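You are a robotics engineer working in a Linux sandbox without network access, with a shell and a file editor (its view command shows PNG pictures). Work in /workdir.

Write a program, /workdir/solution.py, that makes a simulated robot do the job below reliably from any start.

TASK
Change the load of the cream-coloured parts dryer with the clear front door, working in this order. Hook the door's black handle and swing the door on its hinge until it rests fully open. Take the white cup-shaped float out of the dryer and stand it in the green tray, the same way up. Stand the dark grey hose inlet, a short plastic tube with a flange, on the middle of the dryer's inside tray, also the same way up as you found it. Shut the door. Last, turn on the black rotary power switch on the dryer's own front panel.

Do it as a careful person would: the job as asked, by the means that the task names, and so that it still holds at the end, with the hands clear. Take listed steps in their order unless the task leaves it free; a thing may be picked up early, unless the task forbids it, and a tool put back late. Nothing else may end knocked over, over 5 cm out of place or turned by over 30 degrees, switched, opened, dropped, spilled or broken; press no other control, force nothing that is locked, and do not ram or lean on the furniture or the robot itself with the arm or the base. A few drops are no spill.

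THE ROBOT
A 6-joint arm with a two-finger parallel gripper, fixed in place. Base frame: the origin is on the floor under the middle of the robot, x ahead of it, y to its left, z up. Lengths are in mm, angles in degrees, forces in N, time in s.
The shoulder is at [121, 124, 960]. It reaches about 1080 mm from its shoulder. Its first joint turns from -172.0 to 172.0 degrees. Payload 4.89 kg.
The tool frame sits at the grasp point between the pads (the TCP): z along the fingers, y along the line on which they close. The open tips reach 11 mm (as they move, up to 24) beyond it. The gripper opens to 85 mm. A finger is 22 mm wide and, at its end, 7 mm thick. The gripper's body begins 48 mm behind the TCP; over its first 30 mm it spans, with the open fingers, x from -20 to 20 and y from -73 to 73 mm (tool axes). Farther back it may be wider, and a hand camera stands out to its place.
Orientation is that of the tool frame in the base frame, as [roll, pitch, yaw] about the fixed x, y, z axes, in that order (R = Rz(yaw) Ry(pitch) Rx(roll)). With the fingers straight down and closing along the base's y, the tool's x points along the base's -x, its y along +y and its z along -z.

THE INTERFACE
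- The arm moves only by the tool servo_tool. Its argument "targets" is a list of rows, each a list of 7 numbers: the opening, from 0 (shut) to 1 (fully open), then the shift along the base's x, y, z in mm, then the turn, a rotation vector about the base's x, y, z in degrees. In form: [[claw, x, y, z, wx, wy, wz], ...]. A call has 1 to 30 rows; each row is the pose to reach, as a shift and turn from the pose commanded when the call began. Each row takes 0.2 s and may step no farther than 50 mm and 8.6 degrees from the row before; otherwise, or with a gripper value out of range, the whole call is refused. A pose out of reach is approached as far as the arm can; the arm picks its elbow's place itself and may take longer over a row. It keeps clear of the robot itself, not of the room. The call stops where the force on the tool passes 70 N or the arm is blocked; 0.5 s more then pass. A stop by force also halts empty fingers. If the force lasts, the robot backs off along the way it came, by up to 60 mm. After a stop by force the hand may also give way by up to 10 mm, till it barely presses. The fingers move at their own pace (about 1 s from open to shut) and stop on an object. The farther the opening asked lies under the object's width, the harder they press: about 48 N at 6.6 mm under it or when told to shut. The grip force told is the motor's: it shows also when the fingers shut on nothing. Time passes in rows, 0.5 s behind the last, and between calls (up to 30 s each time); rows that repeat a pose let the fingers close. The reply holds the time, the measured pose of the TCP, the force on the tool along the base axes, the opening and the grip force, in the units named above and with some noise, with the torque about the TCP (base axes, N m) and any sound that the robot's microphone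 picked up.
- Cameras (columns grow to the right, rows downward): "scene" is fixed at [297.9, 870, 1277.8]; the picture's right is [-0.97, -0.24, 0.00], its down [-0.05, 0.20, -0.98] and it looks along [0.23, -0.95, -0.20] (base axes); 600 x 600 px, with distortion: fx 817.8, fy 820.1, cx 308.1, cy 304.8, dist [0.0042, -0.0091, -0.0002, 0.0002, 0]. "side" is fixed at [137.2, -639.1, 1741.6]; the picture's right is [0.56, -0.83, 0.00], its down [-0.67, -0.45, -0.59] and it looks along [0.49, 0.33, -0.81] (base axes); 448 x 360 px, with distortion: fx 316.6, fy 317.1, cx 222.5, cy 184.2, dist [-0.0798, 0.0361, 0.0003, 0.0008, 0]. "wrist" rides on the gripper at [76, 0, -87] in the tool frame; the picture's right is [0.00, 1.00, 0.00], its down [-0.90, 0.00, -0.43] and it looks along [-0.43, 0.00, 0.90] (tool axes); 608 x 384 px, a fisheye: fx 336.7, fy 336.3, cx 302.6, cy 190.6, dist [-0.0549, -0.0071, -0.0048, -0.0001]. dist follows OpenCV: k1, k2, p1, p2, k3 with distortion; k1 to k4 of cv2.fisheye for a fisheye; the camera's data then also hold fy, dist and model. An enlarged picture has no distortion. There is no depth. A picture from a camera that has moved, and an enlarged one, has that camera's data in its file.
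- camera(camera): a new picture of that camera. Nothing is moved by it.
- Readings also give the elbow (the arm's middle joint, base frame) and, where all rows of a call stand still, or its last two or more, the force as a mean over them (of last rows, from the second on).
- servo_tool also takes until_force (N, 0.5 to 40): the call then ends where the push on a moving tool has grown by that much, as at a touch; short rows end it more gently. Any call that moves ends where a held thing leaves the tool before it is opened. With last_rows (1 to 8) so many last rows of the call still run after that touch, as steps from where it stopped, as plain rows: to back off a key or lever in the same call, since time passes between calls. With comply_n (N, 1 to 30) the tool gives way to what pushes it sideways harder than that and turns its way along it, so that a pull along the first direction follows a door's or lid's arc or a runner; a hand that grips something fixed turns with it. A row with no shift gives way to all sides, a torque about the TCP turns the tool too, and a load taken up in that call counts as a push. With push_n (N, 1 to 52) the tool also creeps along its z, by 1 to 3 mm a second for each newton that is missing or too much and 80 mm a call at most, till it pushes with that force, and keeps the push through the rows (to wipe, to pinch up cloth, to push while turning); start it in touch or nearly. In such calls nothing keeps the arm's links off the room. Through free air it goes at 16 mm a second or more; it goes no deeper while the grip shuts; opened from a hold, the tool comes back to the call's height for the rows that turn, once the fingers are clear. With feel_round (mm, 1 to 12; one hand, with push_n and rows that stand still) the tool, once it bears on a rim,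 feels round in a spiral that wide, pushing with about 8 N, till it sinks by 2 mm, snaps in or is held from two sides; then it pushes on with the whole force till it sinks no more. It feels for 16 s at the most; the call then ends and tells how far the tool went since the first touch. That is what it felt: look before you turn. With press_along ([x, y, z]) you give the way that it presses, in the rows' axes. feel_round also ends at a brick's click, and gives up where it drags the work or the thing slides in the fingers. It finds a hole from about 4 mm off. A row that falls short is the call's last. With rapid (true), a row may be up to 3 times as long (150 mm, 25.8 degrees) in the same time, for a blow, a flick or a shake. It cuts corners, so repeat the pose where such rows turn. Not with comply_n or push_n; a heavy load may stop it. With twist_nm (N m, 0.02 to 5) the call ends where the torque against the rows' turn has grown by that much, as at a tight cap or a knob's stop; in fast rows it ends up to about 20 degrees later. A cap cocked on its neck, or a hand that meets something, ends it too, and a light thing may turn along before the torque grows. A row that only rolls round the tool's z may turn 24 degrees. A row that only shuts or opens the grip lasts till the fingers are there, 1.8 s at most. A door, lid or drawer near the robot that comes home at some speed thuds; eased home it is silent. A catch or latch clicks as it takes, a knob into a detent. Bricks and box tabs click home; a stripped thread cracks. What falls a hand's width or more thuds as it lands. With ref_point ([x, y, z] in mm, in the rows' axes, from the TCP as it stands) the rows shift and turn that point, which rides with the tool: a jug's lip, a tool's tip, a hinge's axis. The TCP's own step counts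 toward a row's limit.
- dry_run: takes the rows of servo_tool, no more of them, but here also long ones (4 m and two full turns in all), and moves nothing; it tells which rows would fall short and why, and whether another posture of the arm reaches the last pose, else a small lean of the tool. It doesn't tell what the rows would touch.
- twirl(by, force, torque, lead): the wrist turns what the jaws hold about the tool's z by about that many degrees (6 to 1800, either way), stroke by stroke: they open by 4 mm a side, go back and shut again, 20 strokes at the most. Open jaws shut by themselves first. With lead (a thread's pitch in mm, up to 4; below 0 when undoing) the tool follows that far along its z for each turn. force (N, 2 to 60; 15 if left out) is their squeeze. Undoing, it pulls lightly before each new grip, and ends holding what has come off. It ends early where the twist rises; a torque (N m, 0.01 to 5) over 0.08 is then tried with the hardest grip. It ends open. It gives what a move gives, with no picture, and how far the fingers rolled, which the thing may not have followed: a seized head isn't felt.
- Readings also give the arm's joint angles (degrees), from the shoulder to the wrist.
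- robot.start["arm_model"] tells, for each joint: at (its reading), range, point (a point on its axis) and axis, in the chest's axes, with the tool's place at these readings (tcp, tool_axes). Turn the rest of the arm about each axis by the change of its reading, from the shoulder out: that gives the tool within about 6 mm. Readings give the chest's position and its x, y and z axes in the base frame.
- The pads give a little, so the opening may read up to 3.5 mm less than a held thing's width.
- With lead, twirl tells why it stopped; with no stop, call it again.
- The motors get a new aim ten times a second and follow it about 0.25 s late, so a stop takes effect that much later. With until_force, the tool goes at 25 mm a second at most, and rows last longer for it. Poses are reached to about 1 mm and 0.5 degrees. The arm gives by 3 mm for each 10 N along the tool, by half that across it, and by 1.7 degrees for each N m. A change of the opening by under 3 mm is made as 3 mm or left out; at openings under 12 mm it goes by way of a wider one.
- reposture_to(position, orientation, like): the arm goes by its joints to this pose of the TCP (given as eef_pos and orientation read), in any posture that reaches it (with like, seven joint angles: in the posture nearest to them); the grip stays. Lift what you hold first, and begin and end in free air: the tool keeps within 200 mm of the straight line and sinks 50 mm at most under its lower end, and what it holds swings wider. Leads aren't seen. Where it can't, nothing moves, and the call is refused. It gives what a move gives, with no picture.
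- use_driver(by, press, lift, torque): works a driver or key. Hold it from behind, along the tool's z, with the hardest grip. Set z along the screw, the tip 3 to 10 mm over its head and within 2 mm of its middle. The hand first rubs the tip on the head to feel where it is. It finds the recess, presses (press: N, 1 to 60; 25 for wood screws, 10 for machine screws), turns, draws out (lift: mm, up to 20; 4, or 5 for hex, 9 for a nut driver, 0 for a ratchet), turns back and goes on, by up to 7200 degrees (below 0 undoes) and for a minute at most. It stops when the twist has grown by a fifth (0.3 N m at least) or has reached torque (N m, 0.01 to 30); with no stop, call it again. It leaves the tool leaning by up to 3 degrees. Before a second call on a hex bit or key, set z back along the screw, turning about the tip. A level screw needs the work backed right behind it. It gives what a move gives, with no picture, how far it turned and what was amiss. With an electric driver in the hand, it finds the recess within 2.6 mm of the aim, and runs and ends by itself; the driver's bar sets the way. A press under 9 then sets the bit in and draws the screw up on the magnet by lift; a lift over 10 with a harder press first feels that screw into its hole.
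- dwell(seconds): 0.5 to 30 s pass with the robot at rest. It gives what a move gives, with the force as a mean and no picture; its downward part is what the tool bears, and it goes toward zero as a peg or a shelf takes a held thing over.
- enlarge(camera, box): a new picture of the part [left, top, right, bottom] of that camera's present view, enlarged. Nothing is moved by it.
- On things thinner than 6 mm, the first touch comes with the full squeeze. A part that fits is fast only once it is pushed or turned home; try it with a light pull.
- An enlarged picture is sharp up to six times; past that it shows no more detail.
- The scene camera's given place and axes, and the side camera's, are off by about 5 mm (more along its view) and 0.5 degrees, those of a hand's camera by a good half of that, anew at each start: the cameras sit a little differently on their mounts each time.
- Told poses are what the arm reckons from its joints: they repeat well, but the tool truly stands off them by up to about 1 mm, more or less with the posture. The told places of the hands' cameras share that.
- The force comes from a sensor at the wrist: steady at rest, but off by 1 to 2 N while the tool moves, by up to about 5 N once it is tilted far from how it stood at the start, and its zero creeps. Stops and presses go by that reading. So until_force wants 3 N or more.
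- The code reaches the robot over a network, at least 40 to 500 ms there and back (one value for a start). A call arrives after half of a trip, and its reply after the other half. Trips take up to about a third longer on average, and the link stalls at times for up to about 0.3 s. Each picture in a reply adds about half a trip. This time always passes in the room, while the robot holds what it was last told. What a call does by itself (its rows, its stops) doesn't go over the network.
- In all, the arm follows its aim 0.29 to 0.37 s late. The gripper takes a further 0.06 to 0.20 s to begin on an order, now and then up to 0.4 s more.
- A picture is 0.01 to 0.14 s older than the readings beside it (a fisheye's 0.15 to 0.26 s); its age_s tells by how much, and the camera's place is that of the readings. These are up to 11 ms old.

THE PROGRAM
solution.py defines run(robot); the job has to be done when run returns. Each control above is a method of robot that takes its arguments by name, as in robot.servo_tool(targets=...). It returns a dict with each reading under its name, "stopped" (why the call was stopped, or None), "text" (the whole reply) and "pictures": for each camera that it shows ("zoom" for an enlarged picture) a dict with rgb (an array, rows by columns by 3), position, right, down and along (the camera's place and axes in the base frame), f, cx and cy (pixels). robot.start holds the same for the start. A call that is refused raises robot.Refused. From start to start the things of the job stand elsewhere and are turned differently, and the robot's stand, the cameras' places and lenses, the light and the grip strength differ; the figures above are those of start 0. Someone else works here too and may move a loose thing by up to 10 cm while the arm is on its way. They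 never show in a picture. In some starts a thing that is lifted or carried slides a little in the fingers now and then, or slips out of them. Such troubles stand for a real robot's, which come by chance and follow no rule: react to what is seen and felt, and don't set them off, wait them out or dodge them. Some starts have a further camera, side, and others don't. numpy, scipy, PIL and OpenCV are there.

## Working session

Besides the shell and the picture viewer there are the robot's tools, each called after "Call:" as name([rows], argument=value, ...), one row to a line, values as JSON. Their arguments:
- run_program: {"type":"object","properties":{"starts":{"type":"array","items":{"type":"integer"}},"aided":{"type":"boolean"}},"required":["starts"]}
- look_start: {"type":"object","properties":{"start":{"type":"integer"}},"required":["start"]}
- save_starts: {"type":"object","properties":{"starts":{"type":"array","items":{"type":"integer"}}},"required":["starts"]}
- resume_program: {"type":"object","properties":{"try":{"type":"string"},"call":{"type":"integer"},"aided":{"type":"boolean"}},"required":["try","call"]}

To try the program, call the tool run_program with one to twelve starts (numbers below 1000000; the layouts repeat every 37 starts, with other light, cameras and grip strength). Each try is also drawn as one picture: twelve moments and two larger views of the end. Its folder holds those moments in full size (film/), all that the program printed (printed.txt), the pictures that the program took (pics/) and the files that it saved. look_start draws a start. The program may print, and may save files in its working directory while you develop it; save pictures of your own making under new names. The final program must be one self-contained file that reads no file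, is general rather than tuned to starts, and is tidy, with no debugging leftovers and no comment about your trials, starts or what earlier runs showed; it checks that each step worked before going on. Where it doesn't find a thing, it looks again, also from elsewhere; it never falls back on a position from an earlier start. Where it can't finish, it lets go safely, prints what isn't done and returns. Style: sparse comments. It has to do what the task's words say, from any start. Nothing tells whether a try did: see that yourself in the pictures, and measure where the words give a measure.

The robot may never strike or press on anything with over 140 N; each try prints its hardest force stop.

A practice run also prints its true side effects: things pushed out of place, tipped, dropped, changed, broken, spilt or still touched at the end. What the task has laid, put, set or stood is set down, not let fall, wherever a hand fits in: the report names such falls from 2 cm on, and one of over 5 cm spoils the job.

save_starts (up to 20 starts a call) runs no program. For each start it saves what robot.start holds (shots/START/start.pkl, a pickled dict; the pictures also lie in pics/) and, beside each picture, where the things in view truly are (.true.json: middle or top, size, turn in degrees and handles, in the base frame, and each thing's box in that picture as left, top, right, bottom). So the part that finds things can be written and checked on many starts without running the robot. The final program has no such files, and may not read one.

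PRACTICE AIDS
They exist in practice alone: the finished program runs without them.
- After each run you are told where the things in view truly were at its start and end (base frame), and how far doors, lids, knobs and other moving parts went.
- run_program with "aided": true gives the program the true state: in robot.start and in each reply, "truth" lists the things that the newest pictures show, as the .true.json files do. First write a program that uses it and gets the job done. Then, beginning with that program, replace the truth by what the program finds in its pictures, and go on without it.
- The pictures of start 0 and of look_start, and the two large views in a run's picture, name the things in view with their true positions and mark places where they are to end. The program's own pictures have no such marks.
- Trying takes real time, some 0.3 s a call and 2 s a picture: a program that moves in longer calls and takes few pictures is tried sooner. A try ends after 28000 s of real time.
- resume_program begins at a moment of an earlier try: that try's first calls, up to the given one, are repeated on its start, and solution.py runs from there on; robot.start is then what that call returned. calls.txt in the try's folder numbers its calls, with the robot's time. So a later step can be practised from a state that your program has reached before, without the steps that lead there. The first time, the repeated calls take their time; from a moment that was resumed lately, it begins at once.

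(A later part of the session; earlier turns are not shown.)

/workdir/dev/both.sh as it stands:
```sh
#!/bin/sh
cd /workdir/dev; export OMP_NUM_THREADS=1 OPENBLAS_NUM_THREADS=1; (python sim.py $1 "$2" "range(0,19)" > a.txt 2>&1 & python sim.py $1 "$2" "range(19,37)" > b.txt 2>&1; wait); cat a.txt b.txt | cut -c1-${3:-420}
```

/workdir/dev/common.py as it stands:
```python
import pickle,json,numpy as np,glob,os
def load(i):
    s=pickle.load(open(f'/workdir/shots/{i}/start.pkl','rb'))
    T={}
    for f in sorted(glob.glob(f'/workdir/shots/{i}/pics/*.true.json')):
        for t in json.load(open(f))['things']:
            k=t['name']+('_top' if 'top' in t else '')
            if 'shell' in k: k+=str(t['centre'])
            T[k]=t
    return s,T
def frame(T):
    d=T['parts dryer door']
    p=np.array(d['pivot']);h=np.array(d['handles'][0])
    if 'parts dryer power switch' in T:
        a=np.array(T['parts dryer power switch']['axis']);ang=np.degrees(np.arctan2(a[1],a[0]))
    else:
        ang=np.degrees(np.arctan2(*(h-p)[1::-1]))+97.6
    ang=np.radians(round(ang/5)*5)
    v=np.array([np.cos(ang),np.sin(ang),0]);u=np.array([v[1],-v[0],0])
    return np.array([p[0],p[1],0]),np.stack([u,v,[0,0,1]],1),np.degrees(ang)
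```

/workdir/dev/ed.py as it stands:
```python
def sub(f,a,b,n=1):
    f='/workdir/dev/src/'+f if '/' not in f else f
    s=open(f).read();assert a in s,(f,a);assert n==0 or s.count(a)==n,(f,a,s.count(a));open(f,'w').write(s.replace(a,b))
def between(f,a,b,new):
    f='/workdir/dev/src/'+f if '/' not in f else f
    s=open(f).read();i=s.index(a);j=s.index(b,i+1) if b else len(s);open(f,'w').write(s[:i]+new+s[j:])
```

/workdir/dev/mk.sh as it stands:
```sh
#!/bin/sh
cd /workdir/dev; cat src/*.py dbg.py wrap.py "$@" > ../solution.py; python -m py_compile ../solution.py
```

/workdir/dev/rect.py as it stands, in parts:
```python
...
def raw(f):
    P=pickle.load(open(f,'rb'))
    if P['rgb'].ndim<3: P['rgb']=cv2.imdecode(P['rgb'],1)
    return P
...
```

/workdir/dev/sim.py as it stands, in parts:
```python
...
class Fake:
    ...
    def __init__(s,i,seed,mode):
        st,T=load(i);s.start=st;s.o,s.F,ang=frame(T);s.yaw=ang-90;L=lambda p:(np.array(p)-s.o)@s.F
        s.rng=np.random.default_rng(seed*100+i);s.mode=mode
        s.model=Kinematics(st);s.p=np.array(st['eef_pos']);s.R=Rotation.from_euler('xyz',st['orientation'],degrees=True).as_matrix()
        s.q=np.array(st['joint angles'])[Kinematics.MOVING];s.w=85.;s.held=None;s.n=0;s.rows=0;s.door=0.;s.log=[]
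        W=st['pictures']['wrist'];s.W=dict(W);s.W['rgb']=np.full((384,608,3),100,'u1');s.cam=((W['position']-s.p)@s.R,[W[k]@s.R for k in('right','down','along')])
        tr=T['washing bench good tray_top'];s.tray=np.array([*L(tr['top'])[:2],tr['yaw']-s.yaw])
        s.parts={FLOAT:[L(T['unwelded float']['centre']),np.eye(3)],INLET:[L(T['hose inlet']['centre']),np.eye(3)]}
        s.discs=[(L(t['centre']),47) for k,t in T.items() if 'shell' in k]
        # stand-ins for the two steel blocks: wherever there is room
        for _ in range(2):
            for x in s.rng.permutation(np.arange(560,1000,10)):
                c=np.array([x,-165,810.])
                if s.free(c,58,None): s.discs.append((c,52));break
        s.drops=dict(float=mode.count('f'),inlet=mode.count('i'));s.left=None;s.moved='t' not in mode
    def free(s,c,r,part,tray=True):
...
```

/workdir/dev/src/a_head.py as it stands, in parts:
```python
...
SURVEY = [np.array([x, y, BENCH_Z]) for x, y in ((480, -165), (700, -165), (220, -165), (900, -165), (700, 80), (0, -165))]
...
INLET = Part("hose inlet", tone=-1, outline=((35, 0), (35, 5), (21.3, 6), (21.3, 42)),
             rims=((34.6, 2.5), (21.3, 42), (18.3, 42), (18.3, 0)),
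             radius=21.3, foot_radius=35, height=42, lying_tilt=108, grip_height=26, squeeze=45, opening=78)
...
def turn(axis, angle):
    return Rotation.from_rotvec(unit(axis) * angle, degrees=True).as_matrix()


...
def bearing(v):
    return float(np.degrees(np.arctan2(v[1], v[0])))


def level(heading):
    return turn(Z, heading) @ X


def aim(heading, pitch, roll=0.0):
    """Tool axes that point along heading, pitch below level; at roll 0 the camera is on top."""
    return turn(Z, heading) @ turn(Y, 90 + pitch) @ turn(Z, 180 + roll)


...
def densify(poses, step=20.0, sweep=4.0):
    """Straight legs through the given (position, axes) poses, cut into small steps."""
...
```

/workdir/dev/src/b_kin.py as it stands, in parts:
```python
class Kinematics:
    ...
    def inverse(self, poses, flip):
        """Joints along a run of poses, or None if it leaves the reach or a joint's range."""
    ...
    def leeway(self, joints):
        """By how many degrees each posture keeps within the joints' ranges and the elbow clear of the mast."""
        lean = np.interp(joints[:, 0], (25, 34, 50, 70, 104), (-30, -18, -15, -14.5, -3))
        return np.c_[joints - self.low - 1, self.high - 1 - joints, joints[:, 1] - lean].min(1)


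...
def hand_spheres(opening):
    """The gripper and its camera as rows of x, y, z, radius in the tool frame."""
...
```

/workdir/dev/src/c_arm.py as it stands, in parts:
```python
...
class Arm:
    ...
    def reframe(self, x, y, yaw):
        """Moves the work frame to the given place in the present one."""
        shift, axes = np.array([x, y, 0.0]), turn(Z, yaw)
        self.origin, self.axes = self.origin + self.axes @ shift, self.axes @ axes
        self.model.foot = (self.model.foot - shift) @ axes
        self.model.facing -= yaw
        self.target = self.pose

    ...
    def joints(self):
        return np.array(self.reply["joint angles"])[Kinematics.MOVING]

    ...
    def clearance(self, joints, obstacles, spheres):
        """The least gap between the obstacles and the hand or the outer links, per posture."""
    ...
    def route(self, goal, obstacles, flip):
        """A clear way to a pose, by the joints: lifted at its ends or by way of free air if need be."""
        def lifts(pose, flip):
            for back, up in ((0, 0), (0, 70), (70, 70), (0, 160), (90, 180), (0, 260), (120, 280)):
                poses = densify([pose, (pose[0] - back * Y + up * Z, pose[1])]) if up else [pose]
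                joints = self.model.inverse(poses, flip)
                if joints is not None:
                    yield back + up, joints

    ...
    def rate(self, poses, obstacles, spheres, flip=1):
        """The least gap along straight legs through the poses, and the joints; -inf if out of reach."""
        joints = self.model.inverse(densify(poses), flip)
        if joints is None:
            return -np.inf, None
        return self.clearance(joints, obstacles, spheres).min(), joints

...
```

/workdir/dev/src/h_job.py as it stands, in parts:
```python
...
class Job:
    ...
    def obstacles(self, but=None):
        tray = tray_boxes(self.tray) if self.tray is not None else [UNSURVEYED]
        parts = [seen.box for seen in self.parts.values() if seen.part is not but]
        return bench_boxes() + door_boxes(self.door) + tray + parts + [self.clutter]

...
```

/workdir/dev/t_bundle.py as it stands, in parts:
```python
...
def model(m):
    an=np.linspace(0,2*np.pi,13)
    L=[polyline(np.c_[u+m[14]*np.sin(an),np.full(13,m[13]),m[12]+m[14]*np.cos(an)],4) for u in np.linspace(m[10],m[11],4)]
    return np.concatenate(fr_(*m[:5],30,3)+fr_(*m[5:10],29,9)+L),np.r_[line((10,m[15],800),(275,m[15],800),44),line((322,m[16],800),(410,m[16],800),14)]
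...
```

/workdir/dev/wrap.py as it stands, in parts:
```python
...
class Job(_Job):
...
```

Call:
run_program(starts=[8,31,14,24,4,28], aided=true)

```text
start 8: the program crashed; ended at 82 s after 33 calls; force stops 0; side effects: none; picture: runs/020_start8/film.png
truly, at the start (base frame, mm): parts dryer door middle [770.0, 345.0, 968.0], turned to 0.0 degrees (shut 0.0, open 110.0); unwelded float middle [886.0, 323.0, 888.0], turned -94.0 degrees; washing bench good tray top [611.0, 37.0, 808.0], turned 29.0 degrees; hose inlet middle [482.0, -232.0, 821.0], turned 88.0 degrees; parts dryer tray top [870.0, 350.0, 862.0], turned -90.0 degrees; parts dryer power switch middle [766.0, 164.0, 936.0], turned to 0.0 degrees (shut 0.0, open 90.0); wet washed fan shell middle [540.0, 284.0, 809.0], turned -88.0 degrees; wet washed fan shell middle [540.0, 388.0, 809.0], turned -88.0 degrees; washing bench good tray middle [611.0, 37.0, 825.0], turned 29.0 degrees; parts dryer start button middle [771.0, 89.0, 936.0], slid to -0.0 (shut 0.0, open 4.0)
truly, at the end (base frame, mm): parts dryer door middle [626.0, 534.0, 968.0], turned to 110.0 degrees (shut 0.0, open 110.0); unwelded float middle [886.0, 323.0, 888.0], turned -94.0 degrees; washing bench good tray top [611.0, 37.0, 808.0], turned 29.0 degrees; hose inlet middle [482.0, -232.0, 821.0], turned 88.0 degrees; parts dryer tray top [870.0, 350.0, 862.0], turned -90.0 degrees; parts dryer power switch middle [766.0, 164.0, 936.0], turned to 0.0 degrees (shut 0.0, open 90.0); wet washed fan shell middle [540.0, 388.0, 809.0], turned -88.0 degrees; wet washed fan shell middle [540.0, 284.0, 809.0], turned -88.0 degrees; parts dryer start button middle [771.0, 89.0, 936.0], slid to -0.0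 (shut 0.0, open 4.0); ultrasonic bath start button middle [771.0, 609.0, 864.0], slid to -0.0 (shut 0.0, open 4.0); parts dryer fan middle [1035.0, 350.0, 970.0], turned to 0.0 degrees (shut 0.0, open 360.0); ultrasonic bath power switch middle [766.0, 684.0, 864.0], turned to -0.0 degrees (shut 0.0, open 90.0); washing bench good tray middle [611.0, 37.0, 825.0], turned 29.0 degrees; washing bench left drawer middle [657.0, 670.0, 672.0], slid to 0.0 (shut 0.0, open 360.0); oily fan shell middle [540.0, 744.0, 809.0], turned -88.0 degrees
truly, parts that move: parts dryer door turns from 0 (shut) to 110 (open) degrees: 0 at the start, 0 to 110 on the way, 110 at the end; parts dryer power switch turns from 0 (shut) to 90 (open) degrees: 0 at the start, 0 to 0 on the way, 0 at the end; parts dryer start button slides from 0 (shut) to 4 (open) mm: -0 at the start, -0 to -0 on the way, -0 at the end; parts dryer fan turns from 0 (shut) to 360 (open) degrees: 0 at the start, 0 to 0 on the way, 0 at the end; ultrasonic bath start button slides from 0 (shut) to 4 (open) mm: -0 at the start, -0 to -0 on the way, -0 at the end; ultrasonic bath power switch turns from 0 (shut) to 90 (open) degrees: -0 at the start, -0 to -0 on the way, -0 at the end; washing bench left drawer slides from 0 (shut) to 360 (open) mm: 0 at the start, 0 to 0 on the way, 0 at the end
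                                                                                                                                                                                                                                                                                                                                                                                                                                                                                                                                                                                                                                                                                                                                                                                                                                                                                                                                                                                                                                                                                                                                                                                                                                                                                                                                                                                                                                                                                   
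Traceback (most recent call last):
  File "solution.py", line 1642, in run
    try: _run(Spy(robot))
         ~~~~^^^^^^^^^^^^
  File "solution.py", line 1581, in run
    steps[0][1]()
    ~~~~~~~~~~~^^
  File "solution.py", line 1539, in unload
    self.deliver(FLOAT, SHELF)
    ~~~~~~~~~~~~^^^^^^^^^^^^^^
  File "solution.py", line 1514, in deliver
    move = self.plan(seen, tried)
  File "solution.py", line 1625, in g
    if isinstance(r,Move): x=f'worth {r.worth:.0f} grip {r.grip.slope},{r.grip.roll},{r.grip.spin} from h{bearing(r.source.pose[1][:,2]):.0f} w{r.source.worth:.0f} to {r.goal.middle} up {r.goal.axes[:,2]} h{bearing(r.goal.pose[1][:,2]):.0f} w{r.goal.worth:.0f} way {len(r.way)}'
                                                                                      ^^^^^^^^^^^
AttributeError: 'Grip' object has no attribute 'spin'

start 31: the program ran to its end; ended at 108 s after 34 calls; force stops 0; side effects: none; picture: runs/020_start31/film.png
truly, at the start (base frame, mm): parts dryer door middle [689.0, 329.0, 968.0], turned to 0.0 degrees (shut 0.0, open 110.0); unwelded float middle [737.0, 390.0, 888.0], turned -18.0 degrees; washing bench good tray top [777.0, -30.0, 808.0], turned -166.0 degrees; hose inlet middle [869.0, -223.0, 821.0], turned -58.0 degrees; parts dryer tray top [757.0, 403.0, 862.0], turned -45.0 degrees; parts dryer power switch middle [814.0, 198.0, 936.0], turned to 0.0 degrees (shut 0.0, open 90.0); washing bench good tray middle [777.0, -30.0, 825.0], turned -166.0 degrees; parts dryer start button middle [871.0, 148.0, 936.0], slid to -0.0 (shut 0.0, open 4.0); wet washed fan shell middle [670.0, 158.0, 809.0], turned -42.0 degrees; wet washed fan shell middle [595.0, 232.0, 809.0], turned -43.0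 degrees
truly, at the end (base frame, mm): parts dryer door middle [454.0, 361.0, 968.0], turned to 110.0 degrees (shut 0.0, open 110.0); unwelded float middle [737.0, 390.0, 888.0], turned -18.0 degrees; washing bench good tray top [777.0, -30.0, 808.0], turned -166.0 degrees; hose inlet middle [869.0, -223.0, 821.0], turned -58.0 degrees; parts dryer power switch middle [814.0, 198.0, 936.0], turned to 0.0 degrees (shut 0.0, open 90.0); wet washed fan shell middle [595.0, 232.0, 809.0], turned -43.0 degrees; ultrasonic bath start button middle [503.0, 516.0, 864.0], slid to -0.0 (shut 0.0, open 4.0); oily fan shell middle [245.0, 448.0, 809.0], turned -43.0 degrees; ultrasonic bath power switch middle [446.0, 566.0, 864.0], turned to -0.0 degrees (shut 0.0, open 90.0); wet washed fan shell middle [670.0, 158.0, 809.0], turned -42.0 degrees
truly, parts that move: parts dryer door turns from 0 (shut) to 110 (open) degrees: 0 at the start, 0 to 110 on the way, 110 at the end; parts dryer power switch turns from 0 (shut) to 90 (open) degrees: 0 at the start, 0 to 0 on the way, 0 at the end; parts dryer start button slides from 0 (shut) to 4 (open) mm: -0 at the start, -0 to -0 on the way, -0 at the end; parts dryer fan turns from 0 (shut) to 360 (open) degrees: 0 at the start, 0 to 0 on the way, 0 at the end; ultrasonic bath start button slides from 0 (shut) to 4 (open) mm: -0 at the start, -0 to -0 on the way, -0 at the end; ultrasonic bath power switch turns from 0 (shut) to 90 (open) degrees: -0 at the start, -0 to -0 on the way, -0 at the end; washing bench left drawer slides from 0 (shut) to 360 (open) mm: 0 at the start, 0 to 0 on the way, 0 at the end

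start 14: the program crashed; ended at 76 s after 33 calls; force stops 0; side effects: none; picture: runs/020_start14/film.png
truly, at the start (base frame, mm): parts dryer door middle [770.0, 295.0, 968.0], turned to 0.0 degrees (shut 0.0, open 110.0); unwelded float middle [889.0, 285.0, 888.0], turned -23.0 degrees; washing bench good tray top [570.0, -88.0, 808.0], turned -94.0 degrees; hose inlet middle [604.0, -270.0, 821.0], turned 141.0 degrees; parts dryer tray top [870.0, 300.0, 862.0], turned -90.0 degrees; parts dryer power switch middle [766.0, 114.0, 936.0], turned to 0.0 degrees (shut 0.0, open 90.0); washing bench good tray middle [570.0, -88.0, 825.0], turned -94.0 degrees; parts dryer start button middle [771.0, 38.0, 936.0], slid to -0.0 (shut 0.0, open 4.0); dirty mould backing plate middle [580.0, -396.0, 813.0], turned -90.0 degrees; sponge middle [780.0, -300.0, 816.0]
truly, at the end (base frame, mm): parts dryer door middle [626.0, 484.0, 968.0], turned to 110.0 degrees (shut 0.0, open 110.0); unwelded float middle [889.0, 285.0, 888.0], turned -23.0 degrees; washing bench good tray top [570.0, -88.0, 808.0], turned -94.0 degrees; hose inlet middle [604.0, -270.0, 821.0], turned 141.0 degrees; parts dryer tray top [870.0, 300.0, 862.0], turned -90.0 degrees; parts dryer power switch middle [766.0, 114.0, 936.0], turned to 0.0 degrees (shut 0.0, open 90.0); wet washed fan shell middle [540.0, 217.0, 809.0], turned -88.0 degrees; parts dryer start button middle [771.0, 38.0, 936.0], slid to -0.0 (shut 0.0, open 4.0); ultrasonic bath start button middle [771.0, 558.0, 864.0], slid to -0.0 (shut 0.0, open 4.0); wet washed fan shell middle [540.0, 112.0, 809.0], turned -88.0 degrees; parts dryer fan middle [1035.0, 300.0, 970.0], turned to 0.0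 degrees (shut 0.0, open 360.0); ultrasonic bath power switch middle [766.0, 634.0, 864.0], turned to -0.0 degrees (shut 0.0, open 90.0); washing bench left drawer middle [658.0, 620.0, 672.0], slid to 0.0 (shut 0.0, open 360.0); washing bench good tray middle [570.0, -88.0, 825.0], turned -94.0 degrees; oily fan shell middle [540.0, 694.0, 809.0], turned -88.0 degrees
truly, parts that move: parts dryer door turns from 0 (shut) to 110 (open) degrees: 0 at the start, 0 to 110 on the way, 110 at the end; parts dryer power switch turns from 0 (shut) to 90 (open) degrees: 0 at the start, 0 to 0 on the way, 0 at the end; parts dryer start button slides from 0 (shut) to 4 (open) mm: -0 at the start, -0 to -0 on the way, -0 at the end; parts dryer fan turns from 0 (shut) to 360 (open) degrees: 0 at the start, 0 to 0 on the way, 0 at the end; ultrasonic bath start button slides from 0 (shut) to 4 (open) mm: -0 at the start, -0 to -0 on the way, -0 at the end; ultrasonic bath power switch turns from 0 (shut) to 90 (open) degrees: -0 at the start, -0 to -0 on the way, -0 at the end; washing bench left drawer slides from 0 (shut) to 360 (open) mm: 0 at the start, 0 to 0 on the way, 0 at the end
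                                                                                                                                                                                                                                                                                                                                                                                                                                                                                                                                                                                                                                                                                                                                                                                                                                                                                                                                                                                                                                                                                                                                                                                                                                                                                                                                                                                                                                                                                   
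Traceback (most recent call last):
  File "solution.py", line 1642, in run
    try: _run(Spy(robot))
         ~~~~^^^^^^^^^^^^
  File "solution.py", line 1581, in run
    steps[0][1]()
    ~~~~~~~~~~~^^
  File "solution.py", line 1539, in unload
    self.deliver(FLOAT, SHELF)
    ~~~~~~~~~~~~^^^^^^^^^^^^^^
  File "solution.py", line 1514, in deliver
    move = self.plan(seen, tried)
  File "solution.py", line 1625, in g
    if isinstance(r,Move): x=f'worth {r.worth:.0f} grip {r.grip.slope},{r.grip.roll},{r.grip.spin} from h{bearing(r.source.pose[1][:,2]):.0f} w{r.source.worth:.0f} to {r.goal.middle} up {r.goal.axes[:,2]} h{bearing(r.goal.pose[1][:,2]):.0f} w{r.goal.worth:.0f} way {len(r.way)}'
                                                                                      ^^^^^^^^^^^
AttributeError: 'Grip' object has no attribute 'spin'

start 24: the program crashed; ended at 78 s after 33 calls; force stops 0; side effects: none; picture: runs/020_start24/film.png
truly, at the start (base frame, mm): parts dryer door middle [820.0, 345.0, 968.0], turned to 0.0 degrees (shut 0.0, open 110.0); unwelded float middle [896.0, 329.0, 888.0], turned 86.0 degrees; washing bench good tray top [677.0, -59.0, 808.0], turned -21.0 degrees; hose inlet middle [559.0, -236.0, 821.0], turned -65.0 degrees; parts dryer tray top [920.0, 350.0, 862.0], turned -90.0 degrees; parts dryer power switch middle [816.0, 164.0, 936.0], turned to 0.0 degrees (shut 0.0, open 90.0); dirty mould backing plate middle [630.0, -364.0, 813.0], turned -90.0 degrees; washing bench good tray middle [677.0, -59.0, 825.0], turned -21.0 degrees
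truly, at the end (base frame, mm): parts dryer door middle [676.0, 534.0, 968.0], turned to 110.0 degrees (shut 0.0, open 110.0); unwelded float middle [896.0, 329.0, 888.0], turned 86.0 degrees; washing bench good tray top [677.0, -59.0, 808.0], turned -21.0 degrees; hose inlet middle [559.0, -236.0, 821.0], turned -65.0 degrees; parts dryer tray top [920.0, 350.0, 862.0], turned -90.0 degrees; parts dryer power switch middle [816.0, 164.0, 936.0], turned to 0.0 degrees (shut 0.0, open 90.0); wet washed fan shell middle [590.0, 249.0, 809.0], turned -88.0 degrees; parts dryer start button middle [821.0, 89.0, 936.0], slid to -0.0 (shut 0.0, open 4.0); ultrasonic bath start button middle [821.0, 609.0, 864.0], slid to -0.0 (shut 0.0, open 4.0); wet washed fan shell middle [590.0, 145.0, 809.0], turned -88.0 degrees; parts dryer fan middle [1085.0, 350.0, 970.0], turned to 0.0 degrees (shut 0.0, open 360.0); ultrasonic bath power switch middle [816.0, 684.0, 864.0], turned to -0.0 degrees (shut 0.0, open 90.0); washing bench left drawer middle [707.0, 670.0, 672.0], slid to 0.0 (shut 0.0, open 360.0); washing bench good tray middle [677.0, -59.0, 825.0], turned -21.0 degrees; oily fan shell middle [590.0, 744.0, 809.0], turned -88.0 degrees
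truly, parts that move: parts dryer door turns from 0 (shut) to 110 (open) degrees: 0 at the start, 0 to 110 on the way, 110 at the end; parts dryer power switch turns from 0 (shut) to 90 (open) degrees: 0 at the start, 0 to 0 on the way, 0 at the end; parts dryer start button slides from 0 (shut) to 4 (open) mm: -0 at the start, -0 to -0 on the way, -0 at the end; parts dryer fan turns from 0 (shut) to 360 (open) degrees: 0 at the start, 0 to 0 on the way, 0 at the end; ultrasonic bath start button slides from 0 (shut) to 4 (open) mm: -0 at the start, -0 to -0 on the way, -0 at the end; ultrasonic bath power switch turns from 0 (shut) to 90 (open) degrees: -0 at the start, -0 to -0 on the way, -0 at the end; washing bench left drawer slides from 0 (shut) to 360 (open) mm: 0 at the start, 0 to 0 on the way, 0 at the end
                                                                                                                                                                                                                                                                                                                                                                                                                                                                                                                                                                                                                                                                                                                                                                                                                                                                                                                                                                                                                                                                                                                                                                                                                                                                                                                                                                                                                                                                                   
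Traceback (most recent call last):
  File "solution.py", line 1642, in run
    try: _run(Spy(robot))
         ~~~~^^^^^^^^^^^^
  File "solution.py", line 1581, in run
    steps[0][1]()
    ~~~~~~~~~~~^^
  File "solution.py", line 1539, in unload
    self.deliver(FLOAT, SHELF)
    ~~~~~~~~~~~~^^^^^^^^^^^^^^
  File "solution.py", line 1514, in deliver
    move = self.plan(seen, tried)
  File "solution.py", line 1625, in g
    if isinstance(r,Move): x=f'worth {r.worth:.0f} grip {r.grip.slope},{r.grip.roll},{r.grip.spin} from h{bearing(r.source.pose[1][:,2]):.0f} w{r.source.worth:.0f} to {r.goal.middle} up {r.goal.axes[:,2]} h{bearing(r.goal.pose[1][:,2]):.0f} w{r.goal.worth:.0f} way {len(r.way)}'
                                                                                      ^^^^^^^^^^^
AttributeError: 'Grip' object has no attribute 'spin'

start 4: the program crashed; ended at 74 s after 33 calls; force stops 0; side effects: none; picture: runs/020_start4/film.png
truly, at the start (base frame, mm): parts dryer door middle [770.0, 295.0, 968.0], turned to 0.0 degrees (shut 0.0, open 110.0); unwelded float middle [873.0, 278.0, 888.0], turned 179.0 degrees; washing bench good tray top [593.0, -122.0, 808.0], turned -92.0 degrees; hose inlet middle [643.0, -322.0, 821.0], turned 27.0 degrees; parts dryer tray top [870.0, 300.0, 862.0], turned -90.0 degrees; parts dryer power switch middle [766.0, 114.0, 936.0], turned to 0.0 degrees (shut 0.0, open 90.0); washing bench good tray middle [593.0, -122.0, 825.0], turned -92.0 degrees; dirty mould backing plate middle [580.0, -454.0, 813.0], turned -90.0 degrees; sponge middle [780.0, -300.0, 816.0]
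truly, at the end (base frame, mm): parts dryer door middle [626.0, 484.0, 968.0], turned to 110.0 degrees (shut 0.0, open 110.0); unwelded float middle [873.0, 278.0, 888.0], turned 179.0 degrees; washing bench good tray top [593.0, -122.0, 808.0], turned -92.0 degrees; hose inlet middle [643.0, -322.0, 821.0], turned 27.0 degrees; parts dryer tray top [870.0, 300.0, 862.0], turned -90.0 degrees; parts dryer power switch middle [766.0, 114.0, 936.0], turned to 0.0 degrees (shut 0.0, open 90.0); wet washed fan shell middle [540.0, 159.0, 809.0], turned -88.0 degrees; parts dryer start button middle [771.0, 39.0, 936.0], slid to -0.0 (shut 0.0, open 4.0); ultrasonic bath start button middle [771.0, 559.0, 864.0], slid to -0.0 (shut 0.0, open 4.0); parts dryer fan middle [1035.0, 300.0, 970.0], turned to 0.0 degrees (shut 0.0, open 360.0); wet washed fan shell middle [540.0, 54.0, 809.0], turned -88.0 degrees; ultrasonic bath power switch middle [766.0, 634.0, 864.0], turned to -0.0 degrees (shut 0.0, open 90.0); washing bench left drawer middle [657.0, 620.0, 672.0], slid to 0.0 (shut 0.0, open 360.0); oily fan shell middle [540.0, 694.0, 809.0], turned -88.0 degrees
truly, parts that move: parts dryer door turns from 0 (shut) to 110 (open) degrees: 0 at the start, 0 to 110 on the way, 110 at the end; parts dryer power switch turns from 0 (shut) to 90 (open) degrees: 0 at the start, 0 to 0 on the way, 0 at the end; parts dryer start button slides from 0 (shut) to 4 (open) mm: -0 at the start, -0 to -0 on the way, -0 at the end; parts dryer fan turns from 0 (shut) to 360 (open) degrees: 0 at the start, 0 to 0 on the way, 0 at the end; ultrasonic bath start button slides from 0 (shut) to 4 (open) mm: -0 at the start, -0 to -0 on the way, -0 at the end; ultrasonic bath power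 switch turns from 0 (shut) to 90 (open) degrees: -0 at the start, -0 to -0 on the way, -0 at the end; washing bench left drawer slides from 0 (shut) to 360 (open) mm: 0 at the start, 0 to 0 on the way, 0 at the end
                                                                                                                                                                                                                                                                                                                                                                                                                                                                                                                                                                                                                                                                                                                                                                                                                                                                                                                                                                                                                                                                                                                                                                                                                                                                                                                                                                                                                                                                                   
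Traceback (most recent call last):
  File "solution.py", line 1642, in run
    try: _run(Spy(robot))
         ~~~~^^^^^^^^^^^^
  File "solution.py", line 1581, in run
    steps[0][1]()
    ~~~~~~~~~~~^^
  File "solution.py", line 1539, in unload
    self.deliver(FLOAT, SHELF)
    ~~~~~~~~~~~~^^^^^^^^^^^^^^
  File "solution.py", line 1514, in deliver
    move = self.plan(seen, tried)
  File "solution.py", line 1625, in g
    if isinstance(r,Move): x=f'worth {r.worth:.0f} grip {r.grip.slope},{r.grip.roll},{r.grip.spin} from h{bearing(r.source.pose[1][:,2]):.0f} w{r.source.worth:.0f} to {r.goal.middle} up {r.goal.axes[:,2]} h{bearing(r.goal.pose[1][:,2]):.0f} w{r.goal.worth:.0f} way {len(r.way)}'
                                                                                      ^^^^^^^^^^^
AttributeError: 'Grip' object has no attribute 'spin'

start 28: the program crashed; ended at 75 s after 33 calls; force stops 0; side effects: none; picture: runs/020_start28/film.png
truly, at the start (base frame, mm): parts dryer door middle [720.0, 345.0, 968.0], turned to 0.0 degrees (shut 0.0, open 110.0); unwelded float middle [841.0, 352.0, 888.0], turned 31.0 degrees; washing bench good tray top [559.0, -161.0, 808.0], turned -174.0 degrees; hose inlet middle [510.0, -319.0, 821.0], turned 180.0 degrees; parts dryer tray top [820.0, 350.0, 862.0], turned -90.0 degrees; parts dryer power switch middle [716.0, 164.0, 936.0], turned to 0.0 degrees (shut 0.0, open 90.0); washing bench good tray middle [559.0, -161.0, 825.0], turned -174.0 degrees; parts dryer start button middle [721.0, 88.0, 936.0], slid to -0.0 (shut 0.0, open 4.0); sponge middle [730.0, -250.0, 816.0]; wet washed fan shell middle [490.0, 69.0, 809.0], turned -88.0 degrees
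truly, at the end (base frame, mm): parts dryer door middle [576.0, 534.0, 968.0], turned to 110.0 degrees (shut 0.0, open 110.0); unwelded float middle [841.0, 352.0, 888.0], turned 31.0 degrees; washing bench good tray top [559.0, -161.0, 808.0], turned -174.0 degrees; hose inlet middle [510.0, -319.0, 821.0], turned 180.0 degrees; parts dryer tray top [820.0, 350.0, 862.0], turned -90.0 degrees; parts dryer power switch middle [716.0, 164.0, 936.0], turned to 0.0 degrees (shut 0.0, open 90.0); parts dryer start button middle [721.0, 88.0, 936.0], slid to -0.0 (shut 0.0, open 4.0); ultrasonic bath start button middle [721.0, 608.0, 864.0], slid to -0.0 (shut 0.0, open 4.0); wet washed fan shell middle [490.0, 174.0, 809.0], turned -88.0 degrees; parts dryer fan middle [985.0, 350.0, 970.0], turned to 0.0 degrees (shut 0.0, open 360.0); ultrasonic bath power switch middle [716.0, 684.0, 864.0], turned to -0.0 degrees (shut 0.0, open 90.0); wet washed fan shell middle [490.0, 69.0, 809.0], turned -88.0 degrees; washing bench left drawer middle [608.0, 670.0, 672.0], slid to 0.0 (shut 0.0, open 360.0); oily fan shell middle [490.0, 744.0, 809.0], turned -88.0 degrees
truly, parts that move: parts dryer door turns from 0 (shut) to 110 (open) degrees: 0 at the start, 0 to 110 on the way, 110 at the end; parts dryer power switch turns from 0 (shut) to 90 (open) degrees: 0 at the start, 0 to 0 on the way, 0 at the end; parts dryer start button slides from 0 (shut) to 4 (open) mm: -0 at the start, -0 to -0 on the way, -0 at the end; parts dryer fan turns from 0 (shut) to 360 (open) degrees: 0 at the start, 0 to 0 on the way, 0 at the end; ultrasonic bath start button slides from 0 (shut) to 4 (open) mm: -0 at the start, -0 to -0 on the way, -0 at the end; ultrasonic bath power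 switch turns from 0 (shut) to 90 (open) degrees: -0 at the start, -0 to -0 on the way, -0 at the end; washing bench left drawer slides from 0 (shut) to 360 (open) mm: 0 at the start, 0 to 0 on the way, 0 at the end
                                                                                                                                                                                                                                                                                                                                                                                                                                                                                                                                                                                                                                                                                                                                                                                                                                                                                                                                                                                                                                                                                                                                                                                                                                                                                                                                                                                                                                                                                   
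Traceback (most recent call last):
  File "solution.py", line 1642, in run
    try: _run(Spy(robot))
         ~~~~^^^^^^^^^^^^
  File "solution.py", line 1581, in run
    steps[0][1]()
    ~~~~~~~~~~~^^
  File "solution.py", line 1539, in unload
    self.deliver(FLOAT, SHELF)
    ~~~~~~~~~~~~^^^^^^^^^^^^^^
  File "solution.py", line 1514, in deliver
    move = self.plan(seen, tried)
  File "solution.py", line 1625, in g
    if isinstance(r,Move): x=f'worth {r.worth:.0f} grip {r.grip.slope},{r.grip.roll},{r.grip.spin} from h{bearing(r.source.pose[1][:,2]):.0f} w{r.source.worth:.0f} to {r.goal.middle} up {r.goal.axes[:,2]} h{bearing(r.goal.pose[1][:,2]):.0f} w{r.goal.worth:.0f} way {len(r.way)}'
                                                                                      ^^^^^^^^^^^
AttributeError: 'Grip' object has no attribute 'spin'
```

```bash
cd /workdir/dev; sed -i 's/,{r.grip.spin}//' wrap.py; grep -v '^ *$' ../runs/020_start31/printed.txt | grep -E "locate_dryer|^#2[89]|^#3" | cut -c1-200; cat > t.py <<'E'
from common import *
from rect import *
class F:
    def __init__(s,st): s.start=st
s,T=load(31);P=raw('/workdir/runs/020_start31/p027_wrist.pkl');o,A=P['frame']
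job=Job(F(s));arm=job.arm;arm.reframe(o[0],o[1],bearing(A[:,0]));arm.reply=P['reading'];job.door=110;ob=job.obstacles()
print(arm.model.foot,arm.joints,arm.model.leeway(arm.joints[None]),arm.clearance(arm.joints[None],ob,hand_spheres(85)))
for spot in SURVEY:
  for aside in (0,-10,10,-20,20,-35,35):
    pose=np.r_[spot[:2],1080]-95*level(90+aside),aim(90+aside,65,0);gap,q=arm.rate([pose],ob,hand_spheres(85))
    if q is not None: print(spot,aside,round(gap),q[0],arm.route(pose,ob,1) is not None)
E
python t.py
```

```text
#3 camera {'camera': 'wrist'}
>> locate_dryer (array([583.2, 428.5,   0. ]), -45.06484661665294, array([ 1.2, -0.9,  1.4, -0. ,  0.5, -0.1]), 0.278077095746994) (2.5s)
#28 servo 3  t 61.4 [-176.2 -282.3  972.9] F [1.  1.  1.6] M [-0.21, 0.25, -0.06] w 84.8 0.1 q [64, -4, 138, 154, 131, 62]  
#29 servo 30  t 98.4 [   0.1 -260.8 1160.1] F [0.4 0.6 1.3] M [-0.16, 0.1, 0.01] w 84.8 0.0 q [8, -28, 117, 109, 75, 145]  
#30 servo 3  t 100.0 [   0.4 -259.6 1079.9] F [0.2 0.8 1.1] M [-0.1, 0.06, 0.02] w 84.8 0.0 q [8, -27, 128, 122, 75, 146]  
#31 dwell 0 {'seconds': 0.5} t 101.3 [   0.4 -259.6 1079.8] F [0.1 0.8 1.1] M [-0.11, 0.02, -0.01] w 84.8 0.2 q [8, -27, 128, 122, 75, 146]  
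#32 camera {'camera': 'wrist'}
#33 servo 3  t 104.2 [   0.4 -259.6 1079.8] F [0.1 0.8 1.1] M [-0.1, 0.04, 0.0] w 84.8 0.0 q [8, -27, 128, 122, 75, 146]  
#34 servo 15 {'until_force': 10} t 108.2 [   0.5 -289.9 1143. ] F [0.1 1.  0.5] M [-0.15, 0.04, 0.04] w 84.8 0.0 q [4, -33, 121, 108, 74, 142]  
[ -66.2 -673.1  960.1] [ 64.1  -4.3 138.3 153.6 131.1  62.1] [10.3] [58.]
[ 480. -165.  800.] 0 216 [-27.7  17.9  83.6 109.5  66.2 109. ] False
[ 480. -165.  800.] -10 216 [-26.4  14.6  89.2 116.4  68.2 121. ] False
[ 480. -165.  800.] 10 216 [-28.4  22.   76.9 102.   65.2  97.4] False
[ 480. -165.  800.] -20 216 [-24.5  12.   93.6 122.5  71.3 133.4] False
[ 480. -165.  800.] 20 216 [-28.5  26.6  69.   94.   65.   86.2] False
[ 480. -165.  800.] -35 216 [-20.4   9.7  97.7 129.3  77.7 152.1] False
[ 480. -165.  800.] 35 216 [-27.7  34.7  54.8  81.4  66.2  70.7] False
[ 700. -165.  800.] 0 216 [-32.3  50.7  30.4  87.1  65.7 104. ] False
[ 700. -165.  800.] -10 216 [-31.5  44.   43.8  98.3  67.2 115.7] False
[ 700. -165.  800.] -20 216 [-30.3  39.4  52.8 107.1  69.7 127.4] False
[ 700. -165.  800.] -35 216 [-27.6  35.   61.4 116.7  75.1 145.2] False
[ 220. -165.  800.] 0 216 [-16.2 -10.3 115.2 117.6  68.3 121.3] False
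[ 220. -165.  800.] -10 199 [-13.3 -12.7 118.3 122.8  71.6 134.6] False
[ 220. -165.  800.] 10 216 [-18.   -6.9 111.1 112.   66.2 108.7] False
[ 220. -165.  800.] -20 179 [ -9.3 -14.1 120.2 127.2  76.2 148.3] False
[ 220. -165.  800.] 20 216 [-18.9  -2.9 106.2 106.1  65.2  96.8] False
[ 220. -165.  800.] -35 151 [ -1.8 -13.9 121.  131.5  85.1 169.3] False
[ 220. -165.  800.] 35 216 [-18.8   3.7  97.7  97.4  65.3  80.4] False
[   0. -165.  800.] 0 23 [  8.  -26.6 127.7 121.6  75.3 145.7] True
[   0. -165.  800.] -10 6 [ 14.  -26.5 128.4 125.4  81.3 160.9] True
[   0. -165.  800.] 10 41 [  3.2 -25.1 125.9 116.9  70.6 131. ] False
[   0. -165.  800.] 20 59 [ -0.1 -22.2 123.  111.9  67.5 117.2] False
[   0. -165.  800.] -35 5 [  30.1  -20.4  125.   128.3   98.4 -161.6] True
[   0. -165.  800.] 35 84 [ -2.5 -16.1 117.2 104.5  65.2  98.3] False
```

```bash
cd /workdir/dev; cat >> t.py <<'E'
pose=np.array([480,-260,1080.]),aim(90,65,0)
for back,up in ((0,70),(0,160),(0,260),(-60,200),(-100,260),(-100,330)):
    j=arm.model.inverse(densify([arm.pose,(arm.pose[0]-back*Y+up*Z,arm.pose[1])]),1)
    if j is None: print(back,up,None);continue
    b=arm.model.inverse([(pose[0]+160*Z,pose[1])],1);J=np.linspace(j[-1],b[0],30)
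    print(back,up,j[-1],arm.model.leeway(J).min(),arm.clearance(J,ob,hand_spheres(85)).min())
E
python t.py | tail -6;python - <<'E'
import sys;sys.path.insert(0,'/workdir/dev')
from common import *
import collections
C=collections.Counter()
for i in range(37):
    s,T=load(i);o,F,ang=frame(T);C[round(ang),tuple(((-o)@F)[:2].round(-1))]+=1
print([(a,*map(int,p),n) for (a,p),n in sorted(C.items())])
E
```

```text
0 70 [ 64.2 -12.3 131.9 139.1 131.2  62.3] 2.3787063855158177 -9.704924972751588
0 160 None
0 260 None
-60 200 [ 61.3 -11.4 111.5 121.9 130.2  58.7] 3.3659792046552113 68.21946876130255
-100 260 [ 59.8  -7.3  99.6 115.2 129.6  56.9] 7.496679492531632 112.12535278915567
-100 330 [ 59.8  -6.8  88.9 105.  129.6  56.9] 7.953174394993914 161.2437995986476
[(-45, 290, -710, 1), (-45, 390, -810, 3), (-45, 390, -760, 2), (-45, 390, -710, 3), (-45, 440, -810, 4), (-45, 440, -760, 4), (-45, 440, -710, 4), (-45, 490, -760, 3), (-45, 490, -710, 1), (0, 90, -710, 1), (0, 390, -810, 1), (0, 440, -810, 1), (0, 440, -760, 4), (0, 490, -810, 1), (0, 490, -760, 1), (0, 490, -710, 1), (45, -110, -710, 1), (45, 90, -710, 1)]
```

```bash
cd /workdir/dev; python - <<'E'
from ed import *
s=open('src/c_arm.py').read()
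if '(-70, 210)' not in s: sub('c_arm.py','(90, 180), (0, 260)','(90, 180), (-70, 210), (0, 260)');sub('c_arm.py','yield back + up, joints','yield abs(back) + up, joints')
s=open('sim.py').read()
if "'p' in mode" not in s:
    sub('./sim.py',"        s.drops=dict(","""        if 'p' in mode:
            a,us=[(-45,range(240,500,50)),(0,range(40,500,50)),(45,range(-160,200,50))][s.rng.integers(3)]
            s.yaw=a-90;s.F=turn(Z,s.yaw);s.o=-s.F@np.array([s.rng.choice(us)+s.rng.normal()*2,s.rng.choice([-710,-760,-810])+s.rng.normal()*2,0]);s.log.append(f'ang {a} inlet {s.parts[INLET][0][:2].round()} tray {s.tray.round()}')
        s.drops=dict(""")
E
python t.py | head -4; time ./both.sh p [5,6] 480
```

```text
[ -66.2 -673.1  960.1] [ 64.1  -4.3 138.3 153.6 131.1  62.1] [10.3] [58.]
[ 480. -165.  800.] 0 216 [-27.7  17.9  83.6 109.5  66.2 109. ] True
[ 480. -165.  800.] -10 216 [-26.4  14.6  89.2 116.4  68.2 121. ] True
[ 480. -165.  800.] 10 216 [-28.4  22.   76.9 102.   65.2  97.4] True
p 38 of 38
p 36 of 36
real	4m53.688s
user	9m8.227s
sys	0m0.890s
```

```bash
cd /workdir/dev; grep -c "spin" wrap.py; ./mk.sh; ls ../runs | tail -3
```

```text
0
020_start31
020_start4
020_start8
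```

Call:
run_program(starts=[8,31,14,24], aided=true)

```text
start 8: the program ran to its end; ended at 299 s after 123 calls; force stops 0; side effects: none; picture: runs/021_start8/film.png
truly, at the start (base frame, mm): parts dryer door middle [770.0, 345.0, 968.0], turned to 0.0 degrees (shut 0.0, open 110.0); unwelded float middle [886.0, 323.0, 888.0], turned -94.0 degrees; washing bench good tray top [611.0, 37.0, 808.0], turned 29.0 degrees; hose inlet middle [482.0, -232.0, 821.0], turned 88.0 degrees; parts dryer tray top [870.0, 350.0, 862.0], turned -90.0 degrees; parts dryer power switch middle [766.0, 164.0, 936.0], turned to 0.0 degrees (shut 0.0, open 90.0); wet washed fan shell middle [540.0, 284.0, 809.0], turned -88.0 degrees; wet washed fan shell middle [540.0, 388.0, 809.0], turned -88.0 degrees; washing bench good tray middle [611.0, 37.0, 825.0], turned 29.0 degrees; parts dryer start button middle [771.0, 89.0, 936.0], slid to -0.0 (shut 0.0, open 4.0)
truly, at the end (base frame, mm): parts dryer door middle [770.0, 345.0, 968.0], turned to -0.0 degrees (shut 0.0, open 110.0); unwelded float middle [612.0, 37.0, 834.0], turned -154.0 degrees; washing bench good tray top [611.0, 37.0, 808.0], turned 29.0 degrees; hose inlet middle [872.0, 350.0, 883.0], turned 167.0 degrees; parts dryer tray top [870.0, 350.0, 862.0], turned -90.0 degrees; parts dryer power switch middle [766.0, 164.0, 936.0], turned to 89.8 degrees (shut 0.0, open 90.0); parts dryer start button middle [771.0, 89.0, 936.0], slid to -0.0 (shut 0.0, open 4.0); washing bench good tray middle [611.0, 37.0, 825.0], turned 29.0 degrees; wet washed fan shell middle [540.0, 284.0, 809.0], turned -88.0 degrees; wet washed fan shell middle [540.0, 388.0, 809.0], turned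 -88.0 degrees; dirty mould backing plate middle [580.0, -225.0, 813.0], turned -90.0 degrees
truly, parts that move: parts dryer door turns from 0 (shut) to 110 (open) degrees: 0 at the start, 0 to 110 on the way, -0 at the end; parts dryer power switch turns from 0 (shut) to 90 (open) degrees: 0 at the start, 0 to 89.8 on the way, 89.8 at the end; parts dryer start button slides from 0 (shut) to 4 (open) mm: -0 at the start, -0 to -0 on the way, -0 at the end; parts dryer fan turns from 0 (shut) to 360 (open) degrees: 0 at the start, 0 to 0 on the way, 0 at the end; ultrasonic bath start button slides from 0 (shut) to 4 (open) mm: -0 at the start, -0 to -0 on the way, -0 at the end; ultrasonic bath power switch turns from 0 (shut) to 90 (open) degrees: -0 at the start, -0 to -0 on the way, -0 at the end; washing bench left drawer slides from 0 (shut) to 360 (open) mm: 0 at the start, 0 to 0 on the way, 0 at the end; washing bench right drawer slides from 0 (shut) to 360 (open) mm: 0 at the start, 0 to 0 on the way, 0 at the end

start 31: the program ran to its end; ended at 277 s after 123 calls; force stops 0; side effects: none; picture: runs/021_start31/film.png
truly, at the start (base frame, mm): parts dryer door middle [689.0, 329.0, 968.0], turned to 0.0 degrees (shut 0.0, open 110.0); unwelded float middle [737.0, 390.0, 888.0], turned -18.0 degrees; washing bench good tray top [777.0, -30.0, 808.0], turned -166.0 degrees; hose inlet middle [869.0, -223.0, 821.0], turned -58.0 degrees; parts dryer tray top [757.0, 403.0, 862.0], turned -45.0 degrees; parts dryer power switch middle [814.0, 198.0, 936.0], turned to 0.0 degrees (shut 0.0, open 90.0); washing bench good tray middle [777.0, -30.0, 825.0], turned -166.0 degrees; parts dryer start button middle [871.0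, 148.0, 936.0], slid to -0.0 (shut 0.0, open 4.0); wet washed fan shell middle [670.0, 158.0, 809.0], turned -42.0 degrees; wet washed fan shell middle [595.0, 232.0, 809.0], turned -43.0 degrees
truly, at the end (base frame, mm): parts dryer door middle [689.0, 329.0, 968.0], turned to -0.0 degrees (shut 0.0, open 110.0); unwelded float middle [778.0, -29.0, 834.0], turned 43.0 degrees; washing bench good tray top [777.0, -30.0, 808.0], turned -166.0 degrees; hose inlet middle [759.0, 404.0, 883.0], turned -13.0 degrees; parts dryer tray top [757.0, 403.0, 862.0], turned -45.0 degrees; parts dryer power switch middle [814.0, 198.0, 936.0], turned to 90.0 degrees (shut 0.0, open 90.0); parts dryer start button middle [871.0, 148.0, 936.0], slid to -0.0 (shut 0.0, open 4.0); wet washed fan shell middle [670.0, 158.0, 809.0], turned -42.0 degrees; washing bench good tray middle [777.0, -30.0, 825.0], turned -166.0 degrees; wet washed fan shell middle [595.0, 232.0, 809.0], turned -43.0 degrees
truly, parts that move: parts dryer door turns from 0 (shut) to 110 (open) degrees: 0 at the start, 0 to 110 on the way, -0 at the end; parts dryer power switch turns from 0 (shut) to 90 (open) degrees: 0 at the start, 0 to 90 on the way, 90 at the end; parts dryer start button slides from 0 (shut) to 4 (open) mm: -0 at the start, -0 to -0 on the way, -0 at the end; parts dryer fan turns from 0 (shut) to 360 (open) degrees: 0 at the start, 0 to 0 on the way, 0 at the end; ultrasonic bath start button slides from 0 (shut) to 4 (open) mm: -0 at the start, -0 to -0 on the way, -0 at the end; ultrasonic bath power switch turns from 0 (shut) to 90 (open) degrees: -0 at the start, -0 to -0 on the way, -0 at the end; washing bench left drawer slides from 0 (shut) to 360 (open) mm: 0 at the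 start, 0 to 0 on the way, 0 at the end; washing bench right drawer slides from 0 (shut) to 360 (open) mm: 0 at the start, 0 to 0 on the way, 0 at the end

start 14: the program ran to its end; ended at 327 s after 143 calls; force stops 0; side effects: none; picture: runs/021_start14/film.png
truly, at the start (base frame, mm): parts dryer door middle [770.0, 295.0, 968.0], turned to 0.0 degrees (shut 0.0, open 110.0); unwelded float middle [889.0, 285.0, 888.0], turned -23.0 degrees; washing bench good tray top [570.0, -88.0, 808.0], turned -94.0 degrees; hose inlet middle [604.0, -270.0, 821.0], turned 141.0 degrees; parts dryer tray top [870.0, 300.0, 862.0], turned -90.0 degrees; parts dryer power switch middle [766.0, 114.0, 936.0], turned to 0.0 degrees (shut 0.0, open 90.0); washing bench good tray middle [570.0, -88.0, 825.0], turned -94.0 degrees; parts dryer start button middle [771.0, 38.0, 936.0], slid to -0.0 (shut 0.0, open 4.0); dirty mould backing plate middle [580.0, -396.0, 813.0], turned -90.0 degrees; sponge middle [780.0, -300.0, 816.0]
truly, at the end (base frame, mm): parts dryer door middle [770.0, 295.0, 968.0], turned to -0.0 degrees (shut 0.0, open 110.0); unwelded float middle [570.0, -88.0, 834.0], turned -107.0 degrees; washing bench good tray top [570.0, -88.0, 808.0], turned -94.0 degrees; hose inlet middle [874.0, 298.0, 883.0], turned 151.0 degrees; parts dryer tray top [870.0, 300.0, 862.0], turned -90.0 degrees; parts dryer power switch middle [766.0, 114.0, 936.0], turned to 89.7 degrees (shut 0.0, open 90.0); wet washed fan shell middle [540.0, 112.0, 809.0], turned -88.0 degrees; parts dryer start button middle [771.0, 38.0, 936.0], slid to -0.0 (shut 0.0, open 4.0); wet washed fan shell middle [540.0, 217.0, 809.0], turned -88.0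 degrees; washing bench good tray middle [570.0, -88.0, 825.0], turned -94.0 degrees
truly, parts that move: parts dryer door turns from 0 (shut) to 110 (open) degrees: 0 at the start, 0 to 110 on the way, -0 at the end; parts dryer power switch turns from 0 (shut) to 90 (open) degrees: 0 at the start, 0 to 89.7 on the way, 89.7 at the end; parts dryer start button slides from 0 (shut) to 4 (open) mm: -0 at the start, -0 to -0 on the way, -0 at the end; parts dryer fan turns from 0 (shut) to 360 (open) degrees: 0 at the start, 0 to 0 on the way, 0 at the end; ultrasonic bath start button slides from 0 (shut) to 4 (open) mm: -0 at the start, -0 to -0 on the way, -0 at the end; ultrasonic bath power switch turns from 0 (shut) to 90 (open) degrees: -0 at the start, -0 to -0 on the way, -0 at the end; washing bench left drawer slides from 0 (shut) to 360 (open) mm: 0 at the start, 0 to 0 on the way, 0 at the end; washing bench right drawer slides from 0 (shut) to 360 (open) mm: 0 at the start, 0 to 0 on the way, 0 at the end

start 24: the program ran to its end; ended at 278 s after 125 calls; force stops 0; side effects: none; picture: runs/021_start24/film.png
truly, at the start (base frame, mm): parts dryer door middle [820.0, 345.0, 968.0], turned to 0.0 degrees (shut 0.0, open 110.0); unwelded float middle [896.0, 329.0, 888.0], turned 86.0 degrees; washing bench good tray top [677.0, -59.0, 808.0], turned -21.0 degrees; hose inlet middle [559.0, -236.0, 821.0], turned -65.0 degrees; parts dryer tray top [920.0, 350.0, 862.0], turned -90.0 degrees; parts dryer power switch middle [816.0, 164.0, 936.0], turned to 0.0 degrees (shut 0.0, open 90.0); dirty mould backing plate middle [630.0, -364.0, 813.0], turned -90.0 degrees; washing bench good tray middle [677.0, -59.0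, 825.0], turned -21.0 degrees
truly, at the end (base frame, mm): parts dryer door middle [820.0, 345.0, 967.0], turned to 0.0 degrees (shut 0.0, open 110.0); unwelded float middle [677.0, -57.0, 834.0], turned -30.0 degrees; washing bench good tray top [677.0, -59.0, 808.0], turned -21.0 degrees; hose inlet middle [920.0, 350.0, 883.0], turned -25.0 degrees; parts dryer tray top [920.0, 350.0, 862.0], turned -90.0 degrees; parts dryer power switch middle [816.0, 164.0, 936.0], turned to 90.0 degrees (shut 0.0, open 90.0); wet washed fan shell middle [590.0, 145.0, 809.0], turned -88.0 degrees; parts dryer start button middle [821.0, 89.0, 936.0], slid to -0.0 (shut 0.0, open 4.0); wet washed fan shell middle [590.0, 249.0, 809.0], turned -88.0 degrees; washing bench good tray middle [677.0, -59.0, 825.0], turned -21.0 degrees
truly, parts that move: parts dryer door turns from 0 (shut) to 110 (open) degrees: 0 at the start, 0 to 110 on the way, 0 at the end; parts dryer power switch turns from 0 (shut) to 90 (open) degrees: 0 at the start, 0 to 90 on the way, 90 at the end; parts dryer start button slides from 0 (shut) to 4 (open) mm: -0 at the start, -0 to -0 on the way, -0 at the end; parts dryer fan turns from 0 (shut) to 360 (open) degrees: 0 at the start, 0 to 0 on the way, 0 at the end; ultrasonic bath start button slides from 0 (shut) to 4 (open) mm: -0 at the start, -0 to -0 on the way, -0 at the end; ultrasonic bath power switch turns from 0 (shut) to 90 (open) degrees: -0 at the start, -0 to -0 on the way, -0 at the end; washing bench left drawer slides from 0 (shut) to 360 (open) mm: 0 at the start, 0 to 0 on the way, 0 at the end; washing bench right drawer slides from 0 (shut) to 360 (open) mm: 0 at the start, 0 to 0 on the way, 0 at the end
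```

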